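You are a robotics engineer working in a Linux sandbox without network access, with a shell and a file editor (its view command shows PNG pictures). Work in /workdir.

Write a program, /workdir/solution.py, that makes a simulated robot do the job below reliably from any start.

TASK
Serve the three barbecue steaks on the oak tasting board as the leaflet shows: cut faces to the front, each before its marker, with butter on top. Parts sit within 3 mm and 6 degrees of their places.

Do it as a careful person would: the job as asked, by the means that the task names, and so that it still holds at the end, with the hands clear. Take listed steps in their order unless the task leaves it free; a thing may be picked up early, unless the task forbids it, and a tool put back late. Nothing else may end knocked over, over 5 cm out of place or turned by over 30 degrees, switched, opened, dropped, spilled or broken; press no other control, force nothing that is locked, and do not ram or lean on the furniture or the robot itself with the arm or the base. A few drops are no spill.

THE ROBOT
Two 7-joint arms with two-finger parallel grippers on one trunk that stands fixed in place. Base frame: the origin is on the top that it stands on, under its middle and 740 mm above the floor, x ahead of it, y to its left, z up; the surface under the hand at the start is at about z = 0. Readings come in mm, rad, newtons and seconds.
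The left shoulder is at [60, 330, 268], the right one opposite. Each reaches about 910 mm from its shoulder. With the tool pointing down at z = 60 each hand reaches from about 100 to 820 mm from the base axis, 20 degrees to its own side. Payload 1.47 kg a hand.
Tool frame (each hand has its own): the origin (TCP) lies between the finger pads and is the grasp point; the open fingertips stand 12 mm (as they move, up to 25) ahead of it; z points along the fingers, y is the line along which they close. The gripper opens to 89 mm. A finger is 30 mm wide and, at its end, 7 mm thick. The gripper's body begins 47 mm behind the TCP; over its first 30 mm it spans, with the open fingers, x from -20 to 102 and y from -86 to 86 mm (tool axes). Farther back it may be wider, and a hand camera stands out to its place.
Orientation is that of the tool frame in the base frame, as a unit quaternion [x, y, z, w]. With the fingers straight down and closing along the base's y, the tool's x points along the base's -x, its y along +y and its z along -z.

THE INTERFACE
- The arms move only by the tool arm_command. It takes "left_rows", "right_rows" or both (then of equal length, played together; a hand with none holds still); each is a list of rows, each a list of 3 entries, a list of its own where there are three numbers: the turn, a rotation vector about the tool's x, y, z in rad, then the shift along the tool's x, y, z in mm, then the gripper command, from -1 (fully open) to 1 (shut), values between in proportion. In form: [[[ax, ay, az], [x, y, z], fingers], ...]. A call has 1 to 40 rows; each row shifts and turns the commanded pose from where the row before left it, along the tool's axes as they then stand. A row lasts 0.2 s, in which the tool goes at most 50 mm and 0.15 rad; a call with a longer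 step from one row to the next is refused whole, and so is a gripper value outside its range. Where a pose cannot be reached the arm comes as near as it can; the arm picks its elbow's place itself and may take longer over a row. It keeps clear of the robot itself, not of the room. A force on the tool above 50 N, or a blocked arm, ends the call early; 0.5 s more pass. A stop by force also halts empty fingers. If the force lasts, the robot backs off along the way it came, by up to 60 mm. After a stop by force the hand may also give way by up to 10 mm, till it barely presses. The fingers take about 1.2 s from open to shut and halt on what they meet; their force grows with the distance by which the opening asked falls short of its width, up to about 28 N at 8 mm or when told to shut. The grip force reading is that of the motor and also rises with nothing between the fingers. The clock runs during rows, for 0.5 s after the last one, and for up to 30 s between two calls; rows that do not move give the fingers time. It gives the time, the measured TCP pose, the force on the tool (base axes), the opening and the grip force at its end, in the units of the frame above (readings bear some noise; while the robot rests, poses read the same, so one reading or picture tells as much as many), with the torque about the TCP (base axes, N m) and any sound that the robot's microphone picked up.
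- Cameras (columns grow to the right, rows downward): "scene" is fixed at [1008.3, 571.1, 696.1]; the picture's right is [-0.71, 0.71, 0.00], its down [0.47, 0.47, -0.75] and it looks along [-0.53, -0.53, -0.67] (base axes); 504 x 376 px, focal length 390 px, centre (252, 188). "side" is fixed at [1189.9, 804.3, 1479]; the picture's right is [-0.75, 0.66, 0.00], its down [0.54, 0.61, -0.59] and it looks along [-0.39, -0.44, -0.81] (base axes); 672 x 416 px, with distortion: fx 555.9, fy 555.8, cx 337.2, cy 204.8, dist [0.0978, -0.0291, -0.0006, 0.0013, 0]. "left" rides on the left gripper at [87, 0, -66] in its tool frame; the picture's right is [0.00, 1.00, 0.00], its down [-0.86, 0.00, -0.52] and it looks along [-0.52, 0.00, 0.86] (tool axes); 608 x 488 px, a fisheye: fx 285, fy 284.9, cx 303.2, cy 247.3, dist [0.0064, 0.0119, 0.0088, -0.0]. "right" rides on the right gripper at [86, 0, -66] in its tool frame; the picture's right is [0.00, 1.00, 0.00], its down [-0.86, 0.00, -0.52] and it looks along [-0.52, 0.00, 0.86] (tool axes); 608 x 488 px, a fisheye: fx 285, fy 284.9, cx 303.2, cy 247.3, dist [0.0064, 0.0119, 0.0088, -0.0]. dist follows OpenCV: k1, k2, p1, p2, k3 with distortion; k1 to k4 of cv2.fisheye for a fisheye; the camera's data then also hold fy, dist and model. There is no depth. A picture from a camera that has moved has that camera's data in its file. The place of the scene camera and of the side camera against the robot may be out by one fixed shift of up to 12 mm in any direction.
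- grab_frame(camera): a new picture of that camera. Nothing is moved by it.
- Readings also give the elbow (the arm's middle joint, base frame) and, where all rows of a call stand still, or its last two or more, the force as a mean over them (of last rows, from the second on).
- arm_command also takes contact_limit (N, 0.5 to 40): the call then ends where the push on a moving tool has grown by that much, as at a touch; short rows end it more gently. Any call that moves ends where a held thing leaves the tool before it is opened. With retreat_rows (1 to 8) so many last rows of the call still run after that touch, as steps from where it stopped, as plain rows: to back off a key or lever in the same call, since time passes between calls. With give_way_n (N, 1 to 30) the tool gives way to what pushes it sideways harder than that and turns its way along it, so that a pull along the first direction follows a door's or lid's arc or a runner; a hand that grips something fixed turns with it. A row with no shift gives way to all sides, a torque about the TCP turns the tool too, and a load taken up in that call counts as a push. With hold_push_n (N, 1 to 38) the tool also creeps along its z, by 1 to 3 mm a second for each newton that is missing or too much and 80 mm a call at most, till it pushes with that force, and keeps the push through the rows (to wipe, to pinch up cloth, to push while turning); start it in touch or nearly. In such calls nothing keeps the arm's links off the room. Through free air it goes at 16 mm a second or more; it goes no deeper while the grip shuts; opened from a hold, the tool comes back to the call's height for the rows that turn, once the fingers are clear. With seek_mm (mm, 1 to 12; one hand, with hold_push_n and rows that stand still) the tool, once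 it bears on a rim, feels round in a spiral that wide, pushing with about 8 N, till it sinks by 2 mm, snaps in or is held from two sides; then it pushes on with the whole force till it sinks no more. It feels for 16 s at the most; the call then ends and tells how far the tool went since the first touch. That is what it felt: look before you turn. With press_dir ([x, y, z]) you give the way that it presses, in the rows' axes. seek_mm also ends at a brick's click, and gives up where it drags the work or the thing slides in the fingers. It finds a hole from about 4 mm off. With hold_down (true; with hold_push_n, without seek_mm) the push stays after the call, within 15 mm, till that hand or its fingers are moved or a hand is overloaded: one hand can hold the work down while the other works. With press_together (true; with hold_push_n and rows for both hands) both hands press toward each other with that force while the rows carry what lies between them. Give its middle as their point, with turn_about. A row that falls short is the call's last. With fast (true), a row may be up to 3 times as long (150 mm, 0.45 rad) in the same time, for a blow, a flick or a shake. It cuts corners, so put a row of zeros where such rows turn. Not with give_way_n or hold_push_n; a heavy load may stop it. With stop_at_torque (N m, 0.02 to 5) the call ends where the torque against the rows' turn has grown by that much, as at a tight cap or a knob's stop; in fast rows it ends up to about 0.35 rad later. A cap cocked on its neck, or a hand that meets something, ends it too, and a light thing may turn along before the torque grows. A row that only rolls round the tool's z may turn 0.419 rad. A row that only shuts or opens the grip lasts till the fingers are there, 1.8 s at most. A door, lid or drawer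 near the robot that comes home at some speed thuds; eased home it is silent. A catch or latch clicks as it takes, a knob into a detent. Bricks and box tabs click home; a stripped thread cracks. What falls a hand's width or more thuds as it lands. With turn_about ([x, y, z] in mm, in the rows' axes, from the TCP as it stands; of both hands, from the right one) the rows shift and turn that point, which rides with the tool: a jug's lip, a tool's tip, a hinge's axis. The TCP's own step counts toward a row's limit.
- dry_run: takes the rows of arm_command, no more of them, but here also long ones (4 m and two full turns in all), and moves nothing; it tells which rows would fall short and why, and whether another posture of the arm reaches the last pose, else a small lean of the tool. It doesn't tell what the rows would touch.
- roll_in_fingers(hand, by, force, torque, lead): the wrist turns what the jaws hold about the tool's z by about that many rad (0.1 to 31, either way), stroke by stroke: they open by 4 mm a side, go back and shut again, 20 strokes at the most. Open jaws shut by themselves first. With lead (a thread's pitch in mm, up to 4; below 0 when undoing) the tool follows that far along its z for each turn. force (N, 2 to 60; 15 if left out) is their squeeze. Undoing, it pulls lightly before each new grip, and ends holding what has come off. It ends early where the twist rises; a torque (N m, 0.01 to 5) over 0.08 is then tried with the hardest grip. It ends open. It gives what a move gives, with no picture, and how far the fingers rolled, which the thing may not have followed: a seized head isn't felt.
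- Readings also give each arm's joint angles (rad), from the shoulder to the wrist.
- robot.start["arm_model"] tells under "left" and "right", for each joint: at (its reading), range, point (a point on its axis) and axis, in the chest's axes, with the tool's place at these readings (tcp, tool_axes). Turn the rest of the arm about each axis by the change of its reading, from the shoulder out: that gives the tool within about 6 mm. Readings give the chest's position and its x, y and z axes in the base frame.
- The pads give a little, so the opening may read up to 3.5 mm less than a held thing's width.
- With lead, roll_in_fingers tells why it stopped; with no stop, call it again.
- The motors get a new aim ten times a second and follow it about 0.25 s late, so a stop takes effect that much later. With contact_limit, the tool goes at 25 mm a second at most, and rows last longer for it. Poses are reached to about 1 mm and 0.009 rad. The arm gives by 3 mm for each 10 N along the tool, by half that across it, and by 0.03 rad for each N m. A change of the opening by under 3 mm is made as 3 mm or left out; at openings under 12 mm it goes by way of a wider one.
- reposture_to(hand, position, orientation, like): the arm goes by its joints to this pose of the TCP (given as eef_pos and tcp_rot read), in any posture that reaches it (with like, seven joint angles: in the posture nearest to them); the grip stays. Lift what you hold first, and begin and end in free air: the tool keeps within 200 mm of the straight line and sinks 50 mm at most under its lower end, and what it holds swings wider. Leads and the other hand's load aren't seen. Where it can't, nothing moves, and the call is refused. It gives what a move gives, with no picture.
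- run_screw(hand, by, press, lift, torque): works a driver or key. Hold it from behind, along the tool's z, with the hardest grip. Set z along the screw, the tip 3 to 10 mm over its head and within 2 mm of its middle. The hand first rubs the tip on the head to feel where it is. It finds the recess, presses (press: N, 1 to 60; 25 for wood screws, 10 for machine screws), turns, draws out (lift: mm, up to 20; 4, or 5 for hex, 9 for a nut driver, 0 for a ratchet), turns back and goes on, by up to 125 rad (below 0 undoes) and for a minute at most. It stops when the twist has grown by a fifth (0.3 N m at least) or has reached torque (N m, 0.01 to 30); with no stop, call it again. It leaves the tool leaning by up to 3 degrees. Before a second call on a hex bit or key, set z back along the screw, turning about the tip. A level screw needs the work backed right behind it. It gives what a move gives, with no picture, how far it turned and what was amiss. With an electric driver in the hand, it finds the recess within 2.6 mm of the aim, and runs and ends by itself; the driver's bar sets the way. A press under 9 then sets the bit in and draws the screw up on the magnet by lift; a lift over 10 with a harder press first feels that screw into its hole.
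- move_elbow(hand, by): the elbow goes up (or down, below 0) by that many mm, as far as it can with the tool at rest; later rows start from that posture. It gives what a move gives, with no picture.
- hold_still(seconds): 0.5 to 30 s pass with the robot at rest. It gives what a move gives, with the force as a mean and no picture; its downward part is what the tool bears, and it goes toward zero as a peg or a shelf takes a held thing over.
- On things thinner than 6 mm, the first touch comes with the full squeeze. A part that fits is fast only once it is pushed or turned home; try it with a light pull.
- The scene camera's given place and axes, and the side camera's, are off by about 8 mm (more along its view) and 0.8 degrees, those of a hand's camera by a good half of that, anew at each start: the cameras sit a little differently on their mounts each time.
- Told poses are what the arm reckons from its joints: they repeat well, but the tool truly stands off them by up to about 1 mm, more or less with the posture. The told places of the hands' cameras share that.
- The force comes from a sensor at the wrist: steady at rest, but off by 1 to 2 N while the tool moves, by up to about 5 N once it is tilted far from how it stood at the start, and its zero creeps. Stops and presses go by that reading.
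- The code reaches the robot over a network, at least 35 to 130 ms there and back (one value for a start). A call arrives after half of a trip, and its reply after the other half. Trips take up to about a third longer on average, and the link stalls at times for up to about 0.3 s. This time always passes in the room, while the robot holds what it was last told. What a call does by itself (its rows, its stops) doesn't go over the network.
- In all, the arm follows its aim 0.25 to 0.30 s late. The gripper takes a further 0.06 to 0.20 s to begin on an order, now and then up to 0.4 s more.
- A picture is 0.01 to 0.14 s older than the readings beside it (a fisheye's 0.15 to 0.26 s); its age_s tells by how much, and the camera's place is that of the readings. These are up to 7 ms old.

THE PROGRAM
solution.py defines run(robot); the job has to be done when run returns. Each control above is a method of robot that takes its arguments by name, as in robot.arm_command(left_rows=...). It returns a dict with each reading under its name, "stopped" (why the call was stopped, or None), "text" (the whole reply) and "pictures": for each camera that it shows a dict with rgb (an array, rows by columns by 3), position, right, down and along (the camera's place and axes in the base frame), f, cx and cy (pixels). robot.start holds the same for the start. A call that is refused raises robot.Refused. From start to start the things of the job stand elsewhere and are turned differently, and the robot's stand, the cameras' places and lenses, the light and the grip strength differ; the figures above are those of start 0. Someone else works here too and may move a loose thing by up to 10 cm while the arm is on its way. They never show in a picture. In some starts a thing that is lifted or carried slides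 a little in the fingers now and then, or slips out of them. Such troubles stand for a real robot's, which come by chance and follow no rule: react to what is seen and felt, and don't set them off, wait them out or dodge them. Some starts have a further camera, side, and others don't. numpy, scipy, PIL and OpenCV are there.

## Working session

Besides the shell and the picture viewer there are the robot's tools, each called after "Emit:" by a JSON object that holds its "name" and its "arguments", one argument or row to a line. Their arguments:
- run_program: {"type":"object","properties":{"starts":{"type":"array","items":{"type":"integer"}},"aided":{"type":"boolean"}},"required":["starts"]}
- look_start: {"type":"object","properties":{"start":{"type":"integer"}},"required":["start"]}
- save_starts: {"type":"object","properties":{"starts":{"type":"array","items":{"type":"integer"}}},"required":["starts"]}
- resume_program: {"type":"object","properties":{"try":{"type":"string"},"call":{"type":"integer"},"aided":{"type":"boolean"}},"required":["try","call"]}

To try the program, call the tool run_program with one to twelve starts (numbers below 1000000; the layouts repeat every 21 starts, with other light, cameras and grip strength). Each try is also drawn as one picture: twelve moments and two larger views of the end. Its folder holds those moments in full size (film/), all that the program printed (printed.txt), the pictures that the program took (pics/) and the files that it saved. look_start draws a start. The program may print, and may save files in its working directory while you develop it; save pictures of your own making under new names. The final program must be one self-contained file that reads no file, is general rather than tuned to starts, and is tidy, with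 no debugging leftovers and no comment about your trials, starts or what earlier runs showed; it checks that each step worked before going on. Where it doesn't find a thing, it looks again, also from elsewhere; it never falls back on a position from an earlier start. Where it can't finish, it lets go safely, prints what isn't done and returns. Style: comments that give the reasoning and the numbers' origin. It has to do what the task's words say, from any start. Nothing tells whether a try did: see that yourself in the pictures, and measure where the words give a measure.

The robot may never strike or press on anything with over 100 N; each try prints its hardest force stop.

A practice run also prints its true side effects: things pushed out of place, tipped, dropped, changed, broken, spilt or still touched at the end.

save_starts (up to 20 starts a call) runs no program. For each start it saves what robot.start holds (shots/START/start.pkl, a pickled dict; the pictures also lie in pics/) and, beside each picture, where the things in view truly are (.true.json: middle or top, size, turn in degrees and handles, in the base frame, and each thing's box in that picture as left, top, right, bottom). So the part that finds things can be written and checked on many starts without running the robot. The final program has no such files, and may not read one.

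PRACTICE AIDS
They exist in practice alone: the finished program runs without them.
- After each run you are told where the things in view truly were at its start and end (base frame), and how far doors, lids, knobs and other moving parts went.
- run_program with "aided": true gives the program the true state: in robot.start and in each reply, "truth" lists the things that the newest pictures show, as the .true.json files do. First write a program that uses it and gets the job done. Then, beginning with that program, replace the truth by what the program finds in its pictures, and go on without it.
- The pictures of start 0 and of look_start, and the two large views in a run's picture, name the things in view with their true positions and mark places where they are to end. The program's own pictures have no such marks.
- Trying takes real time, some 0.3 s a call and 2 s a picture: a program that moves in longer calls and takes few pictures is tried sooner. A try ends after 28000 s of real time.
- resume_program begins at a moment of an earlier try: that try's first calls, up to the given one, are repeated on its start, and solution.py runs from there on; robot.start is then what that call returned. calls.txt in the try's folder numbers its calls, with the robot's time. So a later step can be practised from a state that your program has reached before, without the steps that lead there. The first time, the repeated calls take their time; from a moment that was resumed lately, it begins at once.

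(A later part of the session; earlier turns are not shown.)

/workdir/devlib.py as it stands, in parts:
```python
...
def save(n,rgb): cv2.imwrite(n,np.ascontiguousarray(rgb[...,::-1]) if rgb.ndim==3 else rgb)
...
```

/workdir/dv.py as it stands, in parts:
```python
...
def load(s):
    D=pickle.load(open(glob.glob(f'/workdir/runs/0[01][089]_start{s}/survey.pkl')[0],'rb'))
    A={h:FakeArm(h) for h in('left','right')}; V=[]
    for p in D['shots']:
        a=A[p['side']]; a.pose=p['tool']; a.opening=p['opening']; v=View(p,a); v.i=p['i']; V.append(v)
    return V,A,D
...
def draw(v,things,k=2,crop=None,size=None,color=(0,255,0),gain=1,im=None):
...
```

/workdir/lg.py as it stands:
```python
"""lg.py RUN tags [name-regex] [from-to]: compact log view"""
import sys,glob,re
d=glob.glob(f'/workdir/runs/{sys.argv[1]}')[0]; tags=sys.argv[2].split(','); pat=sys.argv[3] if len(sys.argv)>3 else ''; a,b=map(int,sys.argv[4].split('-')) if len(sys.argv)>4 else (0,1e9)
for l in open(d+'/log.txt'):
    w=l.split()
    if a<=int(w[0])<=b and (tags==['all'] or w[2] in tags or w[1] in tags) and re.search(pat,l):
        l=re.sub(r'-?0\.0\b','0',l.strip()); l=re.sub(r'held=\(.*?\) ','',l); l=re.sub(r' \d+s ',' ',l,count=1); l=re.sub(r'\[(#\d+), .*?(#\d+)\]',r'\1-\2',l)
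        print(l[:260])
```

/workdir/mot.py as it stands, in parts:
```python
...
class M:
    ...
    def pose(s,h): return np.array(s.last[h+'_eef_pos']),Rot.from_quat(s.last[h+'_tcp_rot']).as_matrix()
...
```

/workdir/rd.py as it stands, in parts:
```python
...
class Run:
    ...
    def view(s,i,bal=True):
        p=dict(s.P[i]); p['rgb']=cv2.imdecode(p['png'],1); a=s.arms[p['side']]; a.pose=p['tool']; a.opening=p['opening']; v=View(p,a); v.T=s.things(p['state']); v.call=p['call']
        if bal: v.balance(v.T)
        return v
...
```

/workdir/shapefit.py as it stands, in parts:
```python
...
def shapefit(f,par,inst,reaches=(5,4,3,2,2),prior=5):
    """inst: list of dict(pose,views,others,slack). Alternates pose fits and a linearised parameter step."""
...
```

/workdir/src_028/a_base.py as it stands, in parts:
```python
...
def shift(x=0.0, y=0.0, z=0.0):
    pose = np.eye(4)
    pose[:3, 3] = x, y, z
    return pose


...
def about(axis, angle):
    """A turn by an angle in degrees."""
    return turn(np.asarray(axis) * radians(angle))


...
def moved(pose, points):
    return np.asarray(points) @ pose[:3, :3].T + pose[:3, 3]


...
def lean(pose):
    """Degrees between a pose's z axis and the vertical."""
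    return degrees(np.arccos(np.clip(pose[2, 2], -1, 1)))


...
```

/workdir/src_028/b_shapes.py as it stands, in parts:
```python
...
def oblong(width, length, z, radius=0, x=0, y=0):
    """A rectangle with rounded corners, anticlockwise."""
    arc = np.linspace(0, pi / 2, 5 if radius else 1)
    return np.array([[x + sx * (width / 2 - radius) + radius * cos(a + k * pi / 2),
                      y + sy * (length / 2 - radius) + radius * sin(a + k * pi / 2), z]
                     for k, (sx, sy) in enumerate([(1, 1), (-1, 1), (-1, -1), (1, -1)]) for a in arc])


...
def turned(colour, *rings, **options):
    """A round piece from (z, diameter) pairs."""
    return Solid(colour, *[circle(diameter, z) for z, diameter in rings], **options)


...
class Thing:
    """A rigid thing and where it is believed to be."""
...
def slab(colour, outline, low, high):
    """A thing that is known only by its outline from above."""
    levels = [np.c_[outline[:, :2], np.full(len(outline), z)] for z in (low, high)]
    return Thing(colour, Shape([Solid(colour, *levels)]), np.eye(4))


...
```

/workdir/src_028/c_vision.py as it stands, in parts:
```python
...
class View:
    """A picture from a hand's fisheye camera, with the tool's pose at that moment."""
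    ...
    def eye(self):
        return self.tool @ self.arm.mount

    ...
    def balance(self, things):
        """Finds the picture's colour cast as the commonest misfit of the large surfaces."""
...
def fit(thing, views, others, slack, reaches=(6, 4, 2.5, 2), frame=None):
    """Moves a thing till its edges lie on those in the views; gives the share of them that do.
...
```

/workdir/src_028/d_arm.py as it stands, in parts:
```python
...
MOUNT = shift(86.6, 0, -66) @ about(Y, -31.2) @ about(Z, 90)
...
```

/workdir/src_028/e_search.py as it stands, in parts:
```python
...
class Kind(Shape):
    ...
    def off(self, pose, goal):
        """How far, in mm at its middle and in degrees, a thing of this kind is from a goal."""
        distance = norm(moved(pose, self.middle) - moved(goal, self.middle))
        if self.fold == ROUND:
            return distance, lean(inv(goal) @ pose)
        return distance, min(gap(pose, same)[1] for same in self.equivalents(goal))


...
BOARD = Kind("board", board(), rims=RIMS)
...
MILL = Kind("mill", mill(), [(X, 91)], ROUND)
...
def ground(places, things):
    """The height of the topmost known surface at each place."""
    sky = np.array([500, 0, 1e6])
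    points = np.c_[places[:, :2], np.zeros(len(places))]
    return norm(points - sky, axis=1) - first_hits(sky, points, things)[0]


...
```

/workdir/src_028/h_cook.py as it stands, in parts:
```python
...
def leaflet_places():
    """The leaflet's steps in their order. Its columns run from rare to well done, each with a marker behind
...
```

```bash
cd /workdir && cat > ends.txt <<'EOF'
300 536,-14,11,90 | 523,23,24,90 526,-136,34,91 518,22,55,0 450,-137,38,90 610,-136,30,0 524,-136,24,90 526,-56,34,91 519,-57,55,0 450,-56,38,-90 609,-55,30,0 524,-56,24,90 523,23,34,91 520,-137,55,0 450,24,38,90 610,25,30,0
301 505,-9,11,16 | 462,-9,24,-165 384,-31,34,15 384,-26,55,0 365,40,38,15 407,-113,30,0 539,13,24,-165 461,-9,34,15 537,17,55,0 441,62,38,-165 485,-92,30,0 385,-30,24,-164 539,12,34,15 462,-5,55,0 519,83,38,15 562,-71,30,0
302 488,0,11,92 | 474,37,24,92 481,-122,34,92 473,-42,55,0 406,-125,38,92 567,-119,30,0 481,-122,24,92 478,-42,34,92 470,38,55,0 404,-45,38,-88 563,-39,30,0 478,-42,24,92 475,37,34,92 476,-124,55,0 401,35,38,92 561,41,30,0
303 516,1,11,87 | 505,40,24,-94 497,-120,34,87 497,-40,55,0 422,-116,38,87 582,-125,30,0 496,-120,24,86 502,-40,34,87 491,-119,55,0 428,-35,38,-94 587,-45,30,0 502,-40,24,87 505,39,34,87 501,40,55,0 432,44,38,86 591,35,30,0
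304 543,14,11,91 | 532,-28,24,91 533,-108,34,91 529,-108,55,0 459,-109,38,91 620,-105,30,0 530,52,24,-89 532,-28,34,91 526,51,55,0 459,-29,38,-89 619,-25,30,0 534,-108,24,91 530,52,34,92 527,-29,55,0 457,51,38,91 617,54,30,0
305 507,-6,11,85 | 498,33,24,85 485,-127,34,86 494,33,55,0 411,-120,38,85 570,-134,30,0 491,-47,24,85 491,-47,34,85 479,-127,55,0 418,-41,38,-95 577,-54,30,0 485,-126,24,85 498,32,34,86 487,-48,55,0 425,39,38,85 584,26,30,0
306 540,-6,11,88 | 529,33,24,-92 523,-127,34,88 519,-127,55,0 451,-125,38,88 609,-130,30,0 524,-127,24,88 526,-47,34,88 521,-47,55,0 452,-45,38,-93 612,-50,30,0 527,-47,24,88 530,33,34,88 524,32,55,0 455,35,38,88 616,30,30,0
307 532,-10,11,93 | 522,-52,24,93 526,-133,34,93 522,-133,55,0 453,-136,38,93 612,-129,30,0 525,-133,24,93 522,-52,34,93 517,-53,55,0 449,-57,38,-87 608,-48,30,0 518,27,24,93 518,27,34,93 513,25,55,0 446,23,38,93 604,31,30,0
308 513,29,11,88 | 497,-93,24,88 497,-93,34,88 492,-94,55,0 424,-90,38,88 583,-96,30,0 499,-14,24,88 499,-13,34,88 497,67,55,0 426,-11,38,-92 585,-15,30,0 502,67,24,88 501,68,34,88 495,-13,55,0 429,69,38,-92 587,64,30,0
309 536,-8,11,93 | 526,-51,24,93 531,-132,34,93 517,28,55,0 456,-135,38,93 616,-126,30,0 530,-131,24,93 527,-51,34,93 521,-52,55,0 452,-55,38,-87 612,-46,30,0 522,30,24,93 522,29,34,93 526,-132,55,0 448,26,38,93 607,33,30,0
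EOF
cat > ends.py <<'EOF'
"""errors of the told true end positions; the board's rounded pose is refined, within its rounding, on the pocketed parts"""
import numpy as np,sys,itertools
K=['dish','steak','butter','marker','dip']; Yl=dict(dish=12,steak=12,butter=17,marker=86,dip=-74); Zl=dict(dish=24,steak=34,butter=55,marker=38,dip=30); C=[-122,-42,38]; ALL={k:[] for k in K}
for l in open('/workdir/ends.txt'):
    w=l.split()
    if sys.argv[1:] and not int(sys.argv[1])<=int(w[0]): continue
    b=np.array(eval(w[1]),float); P=np.array([eval(x) for x in w[3:]],float)
    def errs(b):
        a=np.radians(b[3]); L=(P[:,:2]-b[:2])@np.array([[np.cos(a),-np.sin(a)],[np.sin(a),np.cos(a)]]); E=[]; used=set()
        for i,p in enumerate(L):
            k=K[i%5]; c=min(range(3),key=lambda j:abs(C[j]-p[0])) if k in('dish','butter') else i//5; used.add((k,c))
            f={'dish':180,'marker':180,'steak':360}.get(k); E.append([p[0]-C[c],p[1]-Yl[k],P[i,2]-Zl[k],abs((P[i,3]-b[3]+f/2)%f-f/2) if f else 0])
        assert len(used)==15; return np.array(E)
    g=np.linspace(-.5,.5,7); best=min((b+[x,y,0,t] for x in g for y in g for t in g),key=lambda b:(errs(b)[[0,4,5,9,10,14],:2]**2).sum()); E=errs(best); E0=errs(b)
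    for i,e in enumerate(E): ALL[K[i%5]].append(e[:2])
    print(w[0],' '.join(f"{k} {np.linalg.norm(E[j::5,:3],axis=1).max():.1f}/{E[j::5,3].max():.0f}" for j,k in enumerate(K)),f'| unrefined worst {np.linalg.norm(E0[:,:3],axis=1).max():.1f}')
for k in K: print(k,'mean',np.mean(ALL[k],0).round(2),'sd',np.std(ALL[k],0).round(2))
EOF
python ends.py
cat > endpic.py <<'EOF'
import sys,glob,cv2,numpy as np
out=[]
for d in sys.argv[2:]:
    d=glob.glob(f'/workdir/runs/*_start{d}')[-1]; im=cv2.imread(sorted(glob.glob(d+'/film/*.png'))[-1]); h,w=im.shape[:2]
    im=cv2.resize(im[int(.22*h):int(.80*h),int(.2*w):int(.72*w)],(500,416),interpolation=cv2.INTER_CUBIC); cv2.putText(im,d[-3:],(4,18),0,.6,(0,255,255),2); out.append(im)
while len(out)%3: out.append(out[0]*0)
cv2.imwrite(f'/workdir/v/{sys.argv[1]}.png',np.vstack([np.hstack(out[i:i+3]) for i in range(0,len(out),3)]))
EOF
python endpic.py end300 300 301 302 303 304 305; python endpic.py end306 306 307 308 309
```

```text
300 dish 1.0/0 steak 2.3/1 butter 1.9/0 marker 0.9/0 dip 0.9/0 | unrefined worst 2.2
301 dish 0.5/0 steak 1.1/0 butter 1.8/0 marker 1.2/0 dip 0.7/0 | unrefined worst 2.2
302 dish 0.7/0 steak 0.7/0 butter 1.4/0 marker 1.1/0 dip 0.7/0 | unrefined worst 1.7
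303 dish 0.9/1 steak 1.1/0 butter 0.9/0 marker 1.1/1 dip 0.6/0 | unrefined worst 1.9
304 dish 0.4/0 steak 1.4/0 butter 1.3/0 marker 1.6/0 dip 1.0/0 | unrefined worst 2.1
305 dish 0.6/0 steak 1.0/1 butter 1.9/0 marker 0.7/0 dip 0.5/0 | unrefined worst 1.7
306 dish 0.5/0 steak 0.7/0 butter 1.1/0 marker 1.3/1 dip 0.7/0 | unrefined worst 1.2
307 dish 0.7/0 steak 0.7/0 butter 2.0/0 marker 2.0/0 dip 0.7/0 | unrefined worst 2.1
308 dish 0.9/0 steak 1.3/0 butter 1.0/0 marker 1.4/0 dip 0.7/0 | unrefined worst 1.7
309 dish 0.9/0 steak 1.7/0 butter 1.4/0 marker 0.7/0 dip 0.9/0 | unrefined worst 1.7
dish mean [-0.01  0.04] sd [0.38 0.36]
steak mean [-0.2  -0.21] sd [0.53 0.73]
butter mean [-0.52 -0.31] sd [0.78 0.54]
marker mean [-0.02 -0.4 ] sd [0.58 0.71]
dip mean [ 0.01 -0.01] sd [0.37 0.48]
```

View /workdir/v/end300.png

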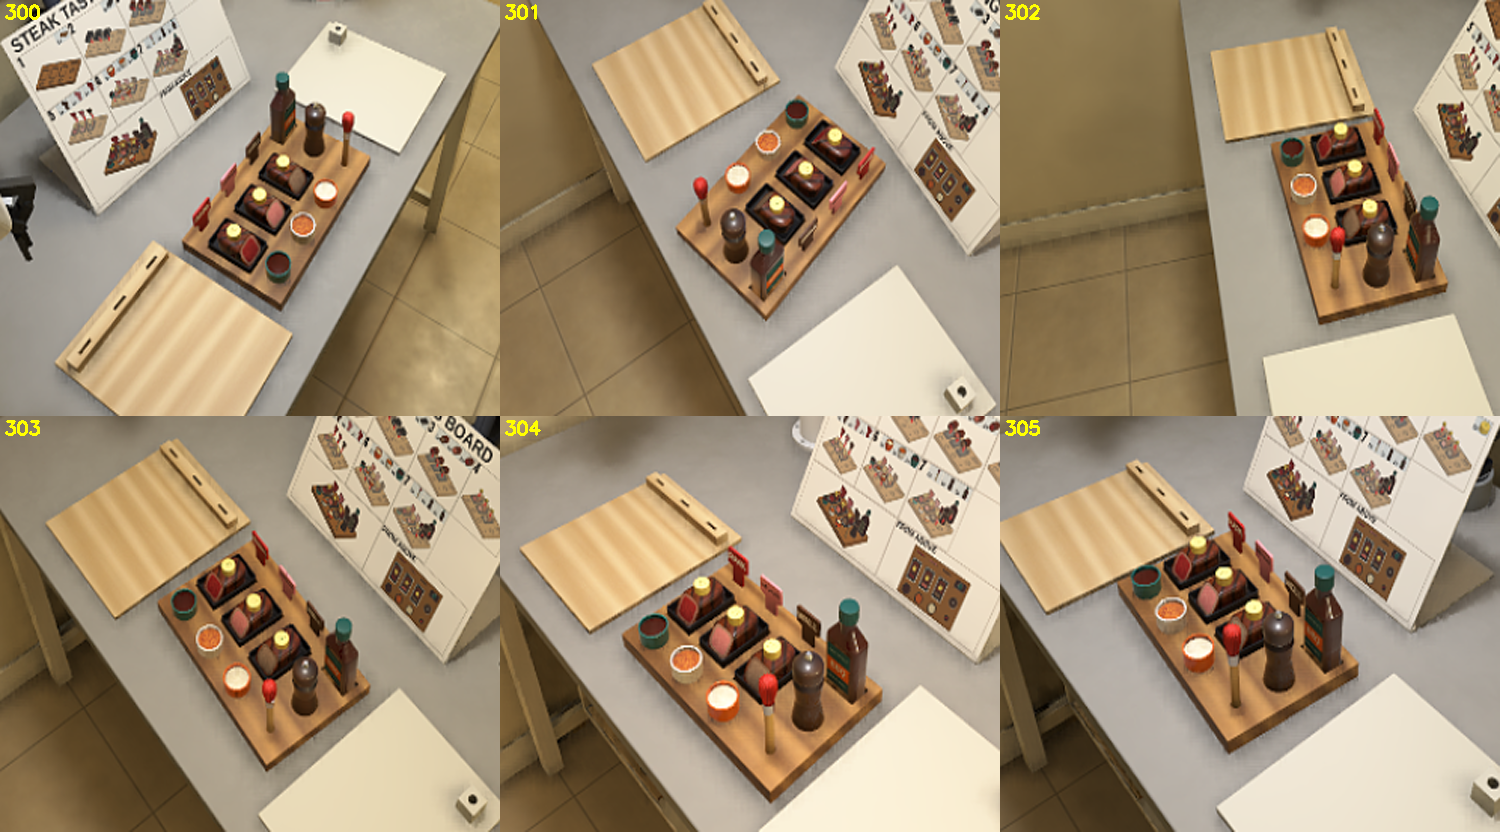

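View /workdir/v/end306.png

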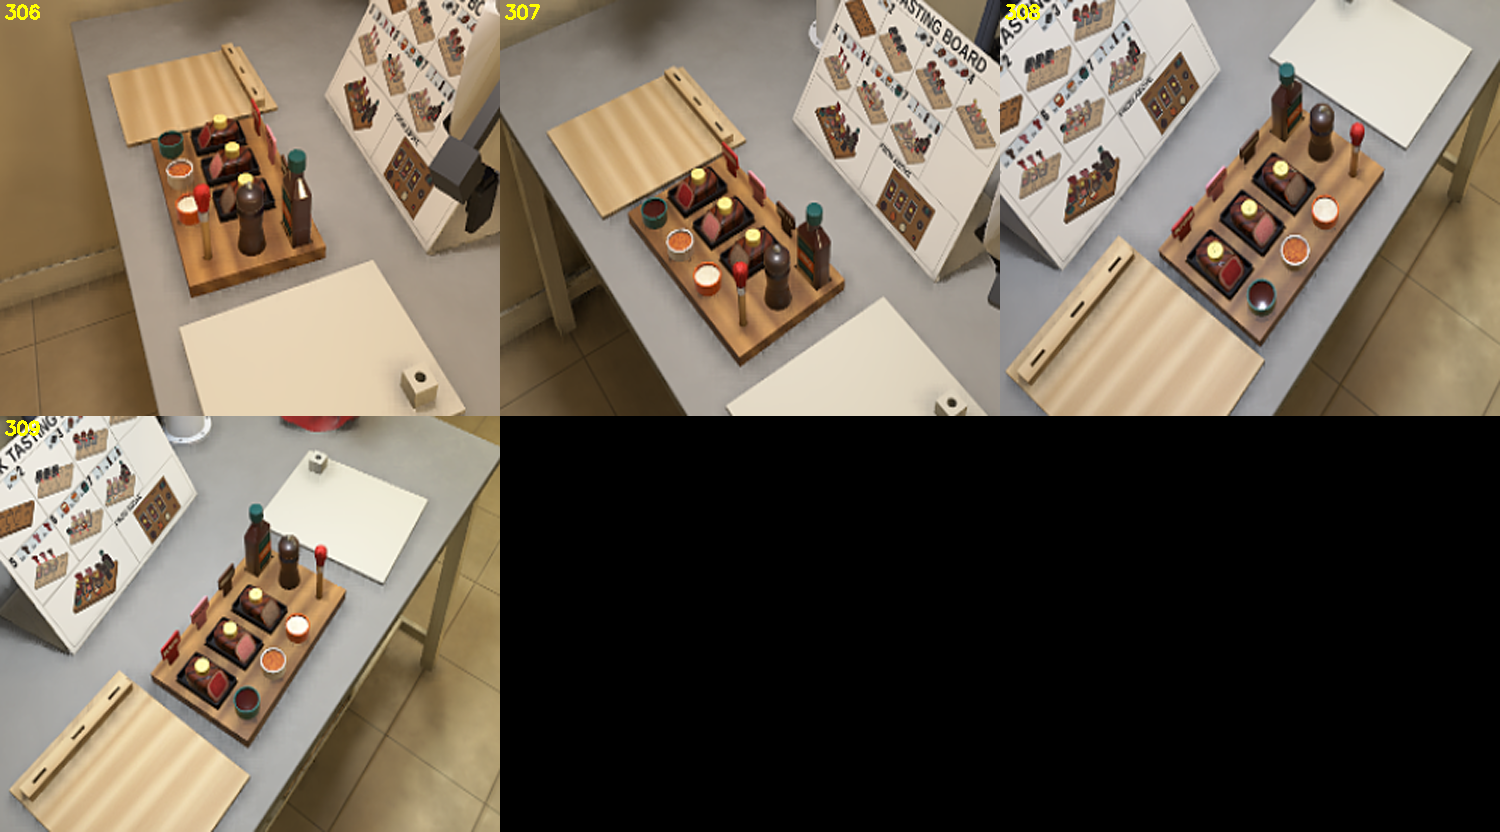

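```bash
cd /workdir && for r in runs/027_*; do python lg.py $(basename $r) examine,review 'brush|mill|bottle' | sed -E 's/thing=([a-z]+)@\([^)]*\)/\1/; s/odds=\[[^]]*\] //; s/names=.*//; s/views=.*//' | awk '/at=\(\[12[0-9]/ || /review/' | tail -6; done; head -5 runs/028_start308/calls.txt; grep -n -i "left the tool" runs/028_start308/calls.txt | cut -c1-200; cat runs/028_start308/pics/$(ls runs/028_start308/pics | grep json | tail -1)
```

```text
642 examine bottle marks=[0.61] change=[0.31, 0.17] at=([124.1 71.6 8.0][-0.1 0.1 -0.1]) 
705 examine mill marks=[0.38] change=[1.15, 0.57] at=([124.1 -0.4 7.2][0.5 -0.3 0]) 
732 examine brush marks=[0.81] change=[0.83, 0.48] at=([124.7 -67.7 0.8][0.4 -0.3 0]) 
747 review thing=bottle share=0.57 distance=0.75 angle=2.35 
747 review thing=mill share=0.44 distance=0.20 angle=0.00 
747 review thing=brush share=0.52 distance=0.25 angle=0.00 
653 examine bottle marks=[0.56] change=[0.61, 0.27] at=([123.5 71.8 8.4][-0.1 0 0.3]) 
685 examine mill marks=[0.36] change=[1.07, 1.06] at=([124.2 -1.0 7.3][-0.6 -0.9 0]) 
729 examine brush marks=[0.78] change=[0.63, 0.45] at=([124.5 -67.5 0.6][0.3 -0.4 0]) 
745 review thing=bottle share=0.56 distance=0.47 angle=1.69 
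745 review thing=mill share=0.37 distance=0.32 angle=0.01 
745 review thing=brush share=0.56 distance=0.64 angle=0.00 
810 examine bottle marks=[0.53] change=[0.94, 0.23] at=([123.0 71.9 8.6][-0.1 0.2 0.1]) 
838 examine mill marks=[0.39] change=[1.01, 0.97] at=([123.8 -1.1 7.4][-0.8 -0.6 0]) 
867 examine brush marks=[0.78] change=[0.67, 0.45] at=([124.6 -67.5 0.4][0 -0.4 0]) 
887 review thing=bottle share=0.53 distance=0.28 angle=1.31 
887 review thing=brush share=0.60 distance=0.46 angle=0.00 
887 review thing=mill share=0.38 distance=0.23 angle=0.01 
774 examine mill marks=[0.29] change=[1.27, 0.69] at=([123.7 -0.1 7.0][0.7 0 0]) 
783 examine bottle marks=[0.60] change=[0.63, 0.61] at=([123.5 71.7 7.4][-0.3 0 0]) 
814 examine brush marks=[0.79] change=[0.94, 0.91] at=([124.6 -67.6 0.9][0.6 -0.7 0]) 
826 review thing=bottle share=0.48 distance=0.92 angle=2.32 
826 review thing=brush share=0.50 distance=0.12 angle=0.00 
826 review thing=mill share=0.43 distance=0.49 angle=0.00 
823 review thing=mill share=0.42 distance=0.27 angle=0.00 
823 review thing=brush share=0.50 distance=0.69 angle=0.00 
839 examine bottle marks=[0.51] change=[0.78, 0.71] at=([122.9 71.9 8.0][0 0.8 0.1]) 
863 review thing=bottle share=0.53 distance=0.69 angle=3.69 
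863 review thing=mill share=0.41 distance=0.20 angle=0.01 
863 review thing=brush share=0.49 distance=0.94 angle=0.00 
686 examine bottle marks=[0.55] change=[0.74, 0.42] at=([123.2 71.5 8.4][-0.1 0.2 0.3]) 
715 examine mill marks=[0.37] change=[1.11, 0.77] at=([123.9 -1.0 7.3][-0.5 -0.6 0]) 
748 examine brush marks=[0.78] change=[0.89, 0.72] at=([124.2 -67.4 0.7][0.3 -0.6 0]) 
761 review thing=bottle share=0.57 distance=0.63 angle=2.79 
761 review thing=mill share=0.40 distance=0.02 angle=0.01 
761 review thing=brush share=0.58 distance=0.73 angle=0.00 
1 1.2 s arm_command
2 4.9 s reposture_to
3 8.4 s reposture_to
4 11.3 s arm_command
5 12.3 s hold_still
{"position": [457.8, 477.6, 243.9], "right": [0.3111, -0.9503, -0.0069], "down": [-0.8121, -0.2696, 0.5176], "along": [-0.4937, -0.1553, -0.8557], "f": 285.0, "cx": 303.2, "cy": 247.3, "fy": 284.9, "dist": [0.0064, 0.0119, 0.0088, -0.0], "model": "fisheye", "age_s": 0.24}
```

```bash
cd /workdir && cat dv.py | head -30; cat > tall.py <<'EOF'
"""free fits of bottle, mill and brush in the last four pictures of a run, in the board's frame"""
from rd import *
import json,types
from PIL import Image
ends={l.split()[0]:eval(l.split()[1]) for l in open('/workdir/ends.txt')}
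for s in sys.argv[1:]:
    d=glob.glob(f'/workdir/runs/*_start{s}')[-1]; fs=sorted(glob.glob(d+'/pics/*.json'),key=lambda f:int(f.split('/')[-1].split('_')[0]))[-4:]; b=ends[s]
    B=Thing('board',BOARD,shift(b[0],b[1],0)@about(Z,b[3])); P=[Thing(p.kind.name,p.kind,B.pose@p.pose) for p in leaflet_places()]; T=[slab('table',oblong(1400,1400,0),-30,0),B]+P; V=[]
    for f in fs:
        j=json.load(open(f)); j['rgb']=np.array(Image.open(f[:-4]+'png').convert('RGB')); e=shift(*j['position']); e[:3,:3]=Rotation.from_matrix(np.array([j['right'],j['down'],j['along']]).T).as_matrix()
        a=types.SimpleNamespace(pose=e@inv(MOUNT),load=None,opening=89,mount=MOUNT); v=View(j,a); v.balance(T)
        for _ in range(3):
            best=(0,None)
            for x,y in itertools.product((0,-8,8),repeat=2) if _==0 else [(0,0)]:
                g=Thing('board',BOARD,shift(x,y)@B.pose); sh=fit(g,[v],[t for t in T if t is not B],(8,8,6,1,1,1),(12,9,6,4,3,2,2) if _==0 else (3,2,2)); best=max(best,(sh,g.pose),key=lambda q:q[0])
            v.tool=B.pose@inv(best[1])@v.tool; v.hand.pose=v.tool
        if best[0]>.5: V.append(v)
    o=[]
    for t in P[15:]:
        g=Thing(t.name,t.shape,t.pose); sh=fit(g,V,[x for x in T if x is not t],(5,5,5,8,8,8),(6,4,3,2,2)); o.append(f'{t.name} {t.shape.off(g.pose,t.pose)[0]:.1f} mm {t.shape.off(g.pose,t.pose)[1]:.1f} deg ({sh:.2f})')
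    print(s,len(V),'views:',' | '.join(o),flush=True)
EOF
export OMP_NUM_THREADS=1 OPENBLAS_NUM_THREADS=1; python tall.py 300 301 302 303 304 305 306 307 308 309; ls runs/028_start308/pics | grep png | tail -32 | tr '\n' ' '
```

```text
# dev loader: executes the source parts into this namespace
import os,glob,pickle,json,time,sys
for _f in sorted(glob.glob('/workdir/src/*.py')): exec(compile(open(_f).read(),_f,'exec'))
from devlib import save,grid,up,shots,cal0,tcp,ortho
np.set_printoptions(precision=2,suppress=True,linewidth=200)
class FakeArm:
    def __init__(s,side): s.side=side; s.mount=MOUNT; s.load=None
def load(s):
    D=pickle.load(open(glob.glob(f'/workdir/runs/0[01][089]_start{s}/survey.pkl')[0],'rb'))
    A={h:FakeArm(h) for h in('left','right')}; V=[]
    for p in D['shots']:
        a=A[p['side']]; a.pose=p['tool']; a.opening=p['opening']; v=View(p,a); v.i=p['i']; V.append(v)
    return V,A,D
def old(run):
    m=pickle.load(open('/workdir/v/mount0.pkl','rb')); A={h:FakeArm(h) for h in m}; V=[]
    for p in shots(run):
        h=p['cam']; a=A[h]; a.mount=m[h][1]; a.pose=m[h][0]@tcp(p); a.opening=p['state'][h+'_opening']; v=View(p,a); v.tag=p['tag']
        v.tools={k:m[k][0]@tcp(p,k) for k in m}; v.openings={k:p['state'][k+'_opening'] for k in m}; V.append(v)
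    return V
def draw(v,things,k=2,crop=None,size=None,color=(0,255,0),gain=1,im=None):
    if im is None: im=up(np.clip(255*(v.rgb/255.)**(1/gain),0,255).astype(np.uint8),k)
    for t in things:
        e=moved(inv(t.pose),v.eye[:3,3])
        E=[s.outline(e) for s in t.shape.solids]+[np.stack([r,np.roll(r,1,0)],1) for r in t.shape.rims]
        for a,b in np.vstack(E):
            n=int(norm(a-b)/6)+2; P=moved(t.pose,np.linspace(a,b,n))
            if (moved(inv(v.eye),P)[:,2]<0).any(): continue
            cv2.polylines(im,[np.int32((v.project(P)+.5)*k*8-4)],False,color,1,cv2.LINE_AA,3)
    if crop is not None:
        uv=v.project(moved(crop.pose,crop.shape.corners)); c=(uv.min(0)+uv.max(0))/2; r=(uv.max(0)-uv.min(0)).max()/2+12
300 4 views: bottle 1.6 mm 3.3 deg (0.57) | mill 2.6 mm 1.8 deg (0.43) | brush 1.3 mm 0.3 deg (0.56)
301 4 views: bottle 1.3 mm 1.9 deg (0.55) | mill 2.1 mm 2.0 deg (0.51) | brush 0.6 mm 0.6 deg (0.56)
302 4 views: bottle 1.4 mm 3.3 deg (0.54) | mill 2.4 mm 2.1 deg (0.42) | brush 0.5 mm 0.4 deg (0.56)
303 4 views: bottle 1.0 mm 4.1 deg (0.46) | mill 1.8 mm 1.3 deg (0.39) | brush 0.7 mm 0.4 deg (0.51)
304 4 views: bottle 1.4 mm 3.5 deg (0.49) | mill 2.4 mm 1.2 deg (0.38) | brush 0.7 mm 0.2 deg (0.48)
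305 4 views: bottle 1.3 mm 2.0 deg (0.55) | mill 2.2 mm 1.5 deg (0.36) | brush 0.4 mm 0.3 deg (0.57)
306 4 views: bottle 2.2 mm 3.3 deg (0.58) | mill 2.6 mm 1.8 deg (0.41) | brush 0.3 mm 0.2 deg (0.57)
307 4 views: bottle 1.4 mm 1.9 deg (0.56) | mill 2.3 mm 2.0 deg (0.42) | brush 0.3 mm 0.5 deg (0.61)
308 4 views: bottle 0.3 mm 1.4 deg (0.49) | mill 1.6 mm 1.5 deg (0.41) | brush 0.4 mm 0.5 deg (0.51)
309 4 views: bottle 1.7 mm 2.3 deg (0.56) | mill 2.1 mm 2.0 deg (0.44) | brush 1.2 mm 0.4 deg (0.59)
784_right.png 787_right.png 790_right.png 799_right.png 816_right.png 819_right.png 826_right.png 831_right.png 842_right.png 855_right.png 858_right.png 866_left.png 869_left.png 876_left.png 887_left.png 892_left.png 896_left.png 899_left.png 923_left.png 928_left.png 934_left.png 937_left.png 944_left.png 953_left.png 956_left.png 959_left.png 962_left.png 975_left.png 987_left.png 990_left.png 993_left.png 999_left.png 
```

```bash
cd /workdir && python - <<'EOF'
import cv2,numpy as np
o=[]
for n in '896 899 923 928 934 937 944 953 956'.split():
    im=cv2.resize(cv2.imread(f'runs/028_start308/pics/{n}_left.png'),(498,400),interpolation=cv2.INTER_AREA); cv2.putText(im,n,(4,18),0,.6,(0,255,255),2); o.append(im)
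cv2.imwrite('v/m308.png',np.vstack([np.hstack(o[i:i+3]) for i in (0,3,6)]))
EOF
sed -n 885,925p runs/028_start308/calls.txt | tr '\n' ';'; cat t54.py | head -60
```

```text
885 1437.7 s hold_still;886 1437.7 s grab_frame;887 1439.6 s arm_command;888 1441.8 s arm_command;889 1442.5 s arm_command;890 1444.2 s arm_command;891 1445.6 s arm_command;892 1447.2 s arm_command;893 1449.2 s arm_command;894 1450.2 s hold_still;895 1450.2 s grab_frame;896 1452.5 s arm_command;897 1453.6 s hold_still;898 1453.6 s grab_frame;899 1456.6 s arm_command;900 1457.7 s hold_still;901 1457.7 s grab_frame;902 1461.0 s arm_command;903 1462.0 s hold_still;904 1462.1 s grab_frame;905 1465.0 s arm_command;906 1467.5 s arm_command;907 1469.3 s arm_command;908 1470.9 s arm_command;909 1474.4 s arm_command;910 1475.5 s reposture_to;911 1476.5 s reposture_to;912 1477.6 s reposture_to;913 1478.6 s reposture_to;914 1481.5 s arm_command;915 1482.6 s hold_still;916 1482.6 s grab_frame;917 1485.0 s arm_command;918 1487.2 s arm_command;919 1488.0 s arm_command;920 1488.8 s arm_command;921 1489.5 s arm_command;922 1490.3 s arm_command;923 1494.1 s arm_command;924 1495.7 s arm_command;925 1497.3 s arm_command;from rd import *
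src=open('shapefit.py').read().split('\n',1)[1]; exec(src)
def f(w,d,sh,nk,nd,c0,c1,cd):
    return [Solid("sauce", oblong(w-8.4, d-8.3, 0, 6), oblong(w-2.4, d-2.3, 1.4, 8), oblong(w, d, 4.7, 9), oblong(w, d, sh, 9), circle(nd, nk)),
            turned("sauce", (nk, nd), (c0, nd)), turned("teal", (c0, cd), (c1, cd))]
par=dict(w=55.4,d=31.3,sh=90.4,nk=113.5,nd=20,c0=120.6,c1=138,cd=25.6)
stand,lying,seated=[],[],[]
for d in sorted(glob.glob('runs/025*')+glob.glob('runs/026*')+glob.glob('runs/017*')+glob.glob('runs/016*')):
    R=Run(d[5:])
    for e in [e for e in R.E if e['tag']=='examine' and e['thing'][0]=='bottle'][:4]:
        V=[R.view(i) for i in e['views']]; O=[x for x in V[0].T if x.name!='bottle']; P=e['thing'][1].copy()
        if lean(P)<8:
            inpocket=norm(e['at'][:2,3]-[124,72])<5
            top=moved(P,[0,0,110]); yaw=degrees(atan2(P[1,0],P[0,0])); lv=ground(top[None],O)[0]
            if inpocket: seated.append(dict(pose=P,views=V,others=O,slack=(3,3,5,.3,.3,4),lv=lv)); continue
            if lv<12: stand.append(dict(pose=shift(*top[:2],lv)@about(Z,yaw),views=V,others=O,slack=(3,3,.02,.02,.02,4)))
        elif abs(lean(P)-90)<3: lying.append(dict(pose=P,views=V,others=O,slack=(3,3,3,3,3,4)))
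print(len(stand),len(lying),len(seated))
S=shapefit(f,par,[dict(I) for I in stand],(8,6,5,4,3,2,2))
shapefit(f,par,[dict(I) for I in lying],(6,5,4,3,2,2))
S=shapefit(f,par,[dict(I) for I in stand+lying],(8,6,5,4,3,2,2))
z=[]
for I in seated:
    t=Thing('x',S,I['pose']); sh=fit(t,I['views'],I['others'],(3,3,5,1,1,4),(6,4,3,2)); z.append((t.pose[2,3]-I['lv']+22,sh))
print(np.array(z).T)
```

View /workdir/v/m308.png

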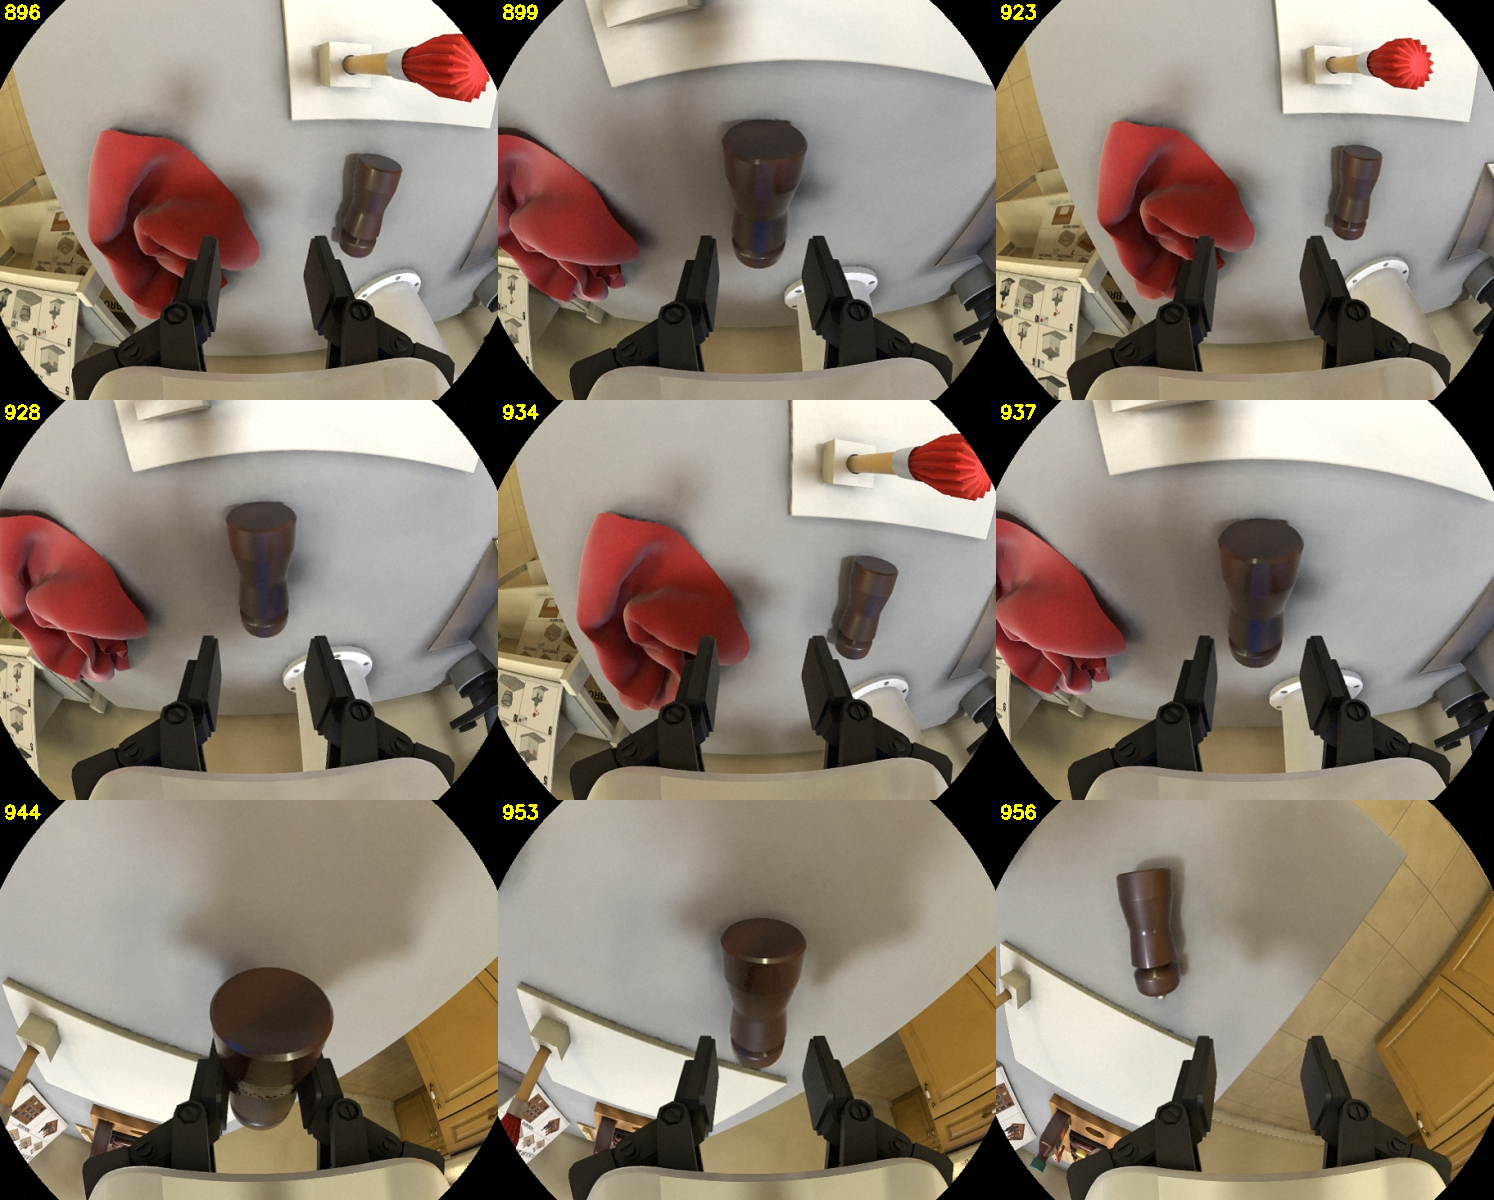

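```bash
cd /workdir && cat shapefit.py; cat > t58.py <<'EOF'
from rd import *
src=open('shapefit.py').read().split('\n',1)[1]; exec(src)
def f(d0,z0,zw,dw,z1,d1,zn,dn,zk0,dk,zk1,zt,dt,zp,dp):
    return [turned("walnut", (0, d0-4.8), (2.5, d0), (z0, d0), (zw, dw)), turned("walnut", (zw, dw), (z1, d1), (zn, dn)),
            turned("walnut", (zn, dn), (zk0, dk), (zk1, dk), (zt, dt)), turned("walnut", (zt, dp), (zp, dp))]
par=dict(d0=41.8,z0=16.5,zw=49,dw=32.9,z1=74,d1=39.8,zn=77,dn=26,zk0=84,dk=38.4,zk1=98.4,zt=105.6,dt=23,zp=113.3,dp=7)
stand,lying,seated=[],[],[]; big=[]
for d in sorted(glob.glob('runs/025*')+glob.glob('runs/027*')):
    R=Run(d[5:]); ev=[e for e in R.E if e['tag']=='examine' and e['thing'][0]=='mill']
    for e in ev[:2]+ev[2:][-1:]:
        V=[R.view(i) for i in e['views']]; O=[x for x in V[0].T if x.name!='mill']; P=e['thing'][1].copy()
        if lean(P)<8:
            inpocket=norm(e['at'][:2,3]-[124,0])<5
            top=moved(P,[0,0,90]); lv=ground(top[None],O)[0]
            if inpocket: seated.append(dict(pose=P,views=V,others=O,slack=(3,3,5,.3,.3,.1),B=[x for x in O if x.name=='board'][0].pose)); continue
            if lv<12: stand.append(dict(pose=shift(*top[:2],lv),views=V,others=O,slack=(3,3,.02,.02,.02,.1)))
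        elif abs(lean(P)-90)<3: lying.append(dict(pose=P,views=V,others=O,slack=(3,3,3,3,3,4)))
print(len(stand),len(lying),len(seated))
S=shapefit(f,par,[dict(I) for I in stand],(6,5,4,3,2,2))
shapefit(f,par,[dict(I) for I in lying],(6,5,4,3,2,2))
S=shapefit(f,par,[dict(I) for I in stand+lying],(6,5,4,3,2,2))
for sh_ in (MILL,S):
    z=[]
    for I in seated:
        t=Thing('x',sh_,I['pose']); sh=fit(t,I['views'],I['others'],(3,3,5,.5,.5,4),(6,4,3,2)); z.append((*(inv(I['B'])@t.pose)[:3,3],sh))
    print(np.array(z).T)
o=[]
for I in lying[:4]+seated[:4]+stand[:4]:
    t=Thing('x',MILL,I['pose']); v=min(I['views'],key=lambda v:abs(v.eye[:3,2]@t.pose[:3,2])); o.append(cv2.addWeighted(draw(v,[],3,t,400,gain=1.6),.6,draw(v,[t],3,t,400,gain=1.6),.4,0))
save('v/mill_a.png',np.vstack([np.hstack(o[i:i+4]) for i in (0,4,8)]))
EOF
export OMP_NUM_THREADS=1 OPENBLAS_NUM_THREADS=1; timeout 570 python t58.py
```

```text
exec(open('/workdir/dv.py').read())
def shapefit(f,par,inst,reaches=(5,4,3,2,2),prior=5):
    """inst: list of dict(pose,views,others,slack). Alternates pose fits and a linearised parameter step."""
    keys=list(par); p=np.array([par[k] for k in keys],float); p0=p.copy()
    for reach in reaches:
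        S=Shape(f(*p)); D=[Shape(f(*(p+.3*e))) for e in np.eye(len(p))]; J=[];r=[];w=[]; n=len(p)+6*len(inst); H=np.zeros((n,n)); H[:len(p),:len(p)]=np.eye(len(p))/prior**2
        for i,I in enumerate(inst):
            t=Thing('x',S,I['pose']); sl=np.r_[I['slack'][:3],np.radians(I['slack'][3:])]; o=len(p)+6*i; H[o:o+6,o:o+6]=np.diag(1/sl**2)
            for v in I['views']:
                e=Edges(t,v,I['others'])
                if not len(e.points): continue
                e.search(reach); L=moved(inv(t.pose),e.points); N=e.normals@t.pose[:3,:3]; j=np.zeros((len(L),n))
                for k,d in enumerate(D):
                    # displacement of the nearest edge of the changed shape
                    A=np.vstack([s.edges for s in d.bulk]); a,b=A[:,0],A[:,1]; u=np.clip(((L[:,None]-a)*(b-a)).sum(2)/((b-a)**2).sum(1),0,1)
                    q=a+u[...,None]*(b-a)-L[:,None]; m=norm(q,axis=2).argmin(1); j[:,k]=(q[np.arange(len(L)),m]*N).sum(1)/.3
                j[:,o:o+3]=e.normals; j[:,o+3:o+6]=np.cross(e.points-t.centre,e.normals)
                J.append(j*e.scale[:,None]); r.append(e.found*e.scale); w.append(e.weight)
        J,r,w=np.vstack(J),np.concatenate(r),np.concatenate(w); x=np.zeros(n)
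        for width in(reach,reach/2,reach/4,reach/4):
            m=r-J@x; tr=w/(1+(m/width)**2); x=np.linalg.solve(J.T*tr@J+H,J.T*tr@r)
        p+=x[:len(p)]
        for i,I in enumerate(inst):
            d=x[len(p)+6*i:][:6]; c=moved(I['pose'],S.middle); I['pose']=shift(*c+d[:3])@turn(d[3:])@shift(*-c)@I['pose']
    print({k:round(float(a),1) for k,a in zip(keys,p)},'share',np.mean(w*np.exp(-m**2)).round(2))
    return Shape(f(*p))
11 12 14
{'d0': 41.6, 'z0': 17.7, 'zw': 47.3, 'dw': 34.1, 'z1': 82.4, 'd1': 39.5, 'zn': 77.0, 'dn': 26.0, 'zk0': 71.1, 'dk': 39.2, 'zk1': 96.6, 'zt': 100.7, 'dt': 33.4, 'zp': 113.2, 'dp': 6.3} share 0.72
{'d0': 41.1, 'z0': 19.5, 'zw': 45.4, 'dw': 31.5, 'z1': 73.0, 'd1': 38.8, 'zn': 76.0, 'dn': 25.2, 'zk0': 82.8, 'dk': 38.6, 'zk1': 95.2, 'zt': 99.7, 'dt': 32.8, 'zp': 108.8, 'dp': 9.4} share 0.69
{'d0': 41.2, 'z0': 19.8, 'zw': 44.8, 'dw': 32.0, 'z1': 72.9, 'd1': 39.3, 'zn': 76.5, 'dn': 25.5, 'zk0': 82.2, 'dk': 39.0, 'zk1': 97.0, 'zt': 100.9, 'dt': 29.1, 'zp': 113.2, 'dp': 5.9} share 0.63
[[123.15 123.63 123.55 123.5  122.04 123.15 123.61 123.15 124.05 124.4  123.57 123.73 123.06 123.79]
 [ -1.37  -0.02  -0.89  -0.32  -1.82  -1.01   0.4   -1.88  -0.92  -1.31  -1.52  -0.18  -1.16  -1.48]
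 [  7.25   7.66   7.11   6.48   6.97   7.21   7.02   7.43   7.76   7.36   7.42   6.57   6.87   7.28]
 [  0.32   0.39   0.4    0.36   0.49   0.41   0.36   0.41   0.42   0.38   0.36   0.38   0.42   0.41]]
[[123.77 123.94 124.21 123.38 122.21 123.46 124.06 123.76 124.34 124.35 123.92 123.9  123.9  124.1 ]
 [ -0.6   -0.15  -0.28   0.02  -1.5   -0.57   0.52  -1.25  -0.78  -1.13  -0.94  -0.22  -0.76  -0.95]
 [  8.04   8.93   8.07   7.61   7.5    8.39   8.27   8.39   8.55   8.48   8.25   7.63   7.91   8.18]
 [  0.39   0.39   0.48   0.4    0.6    0.52   0.47   0.46   0.46   0.46   0.44   0.45   0.48   0.51]]
```

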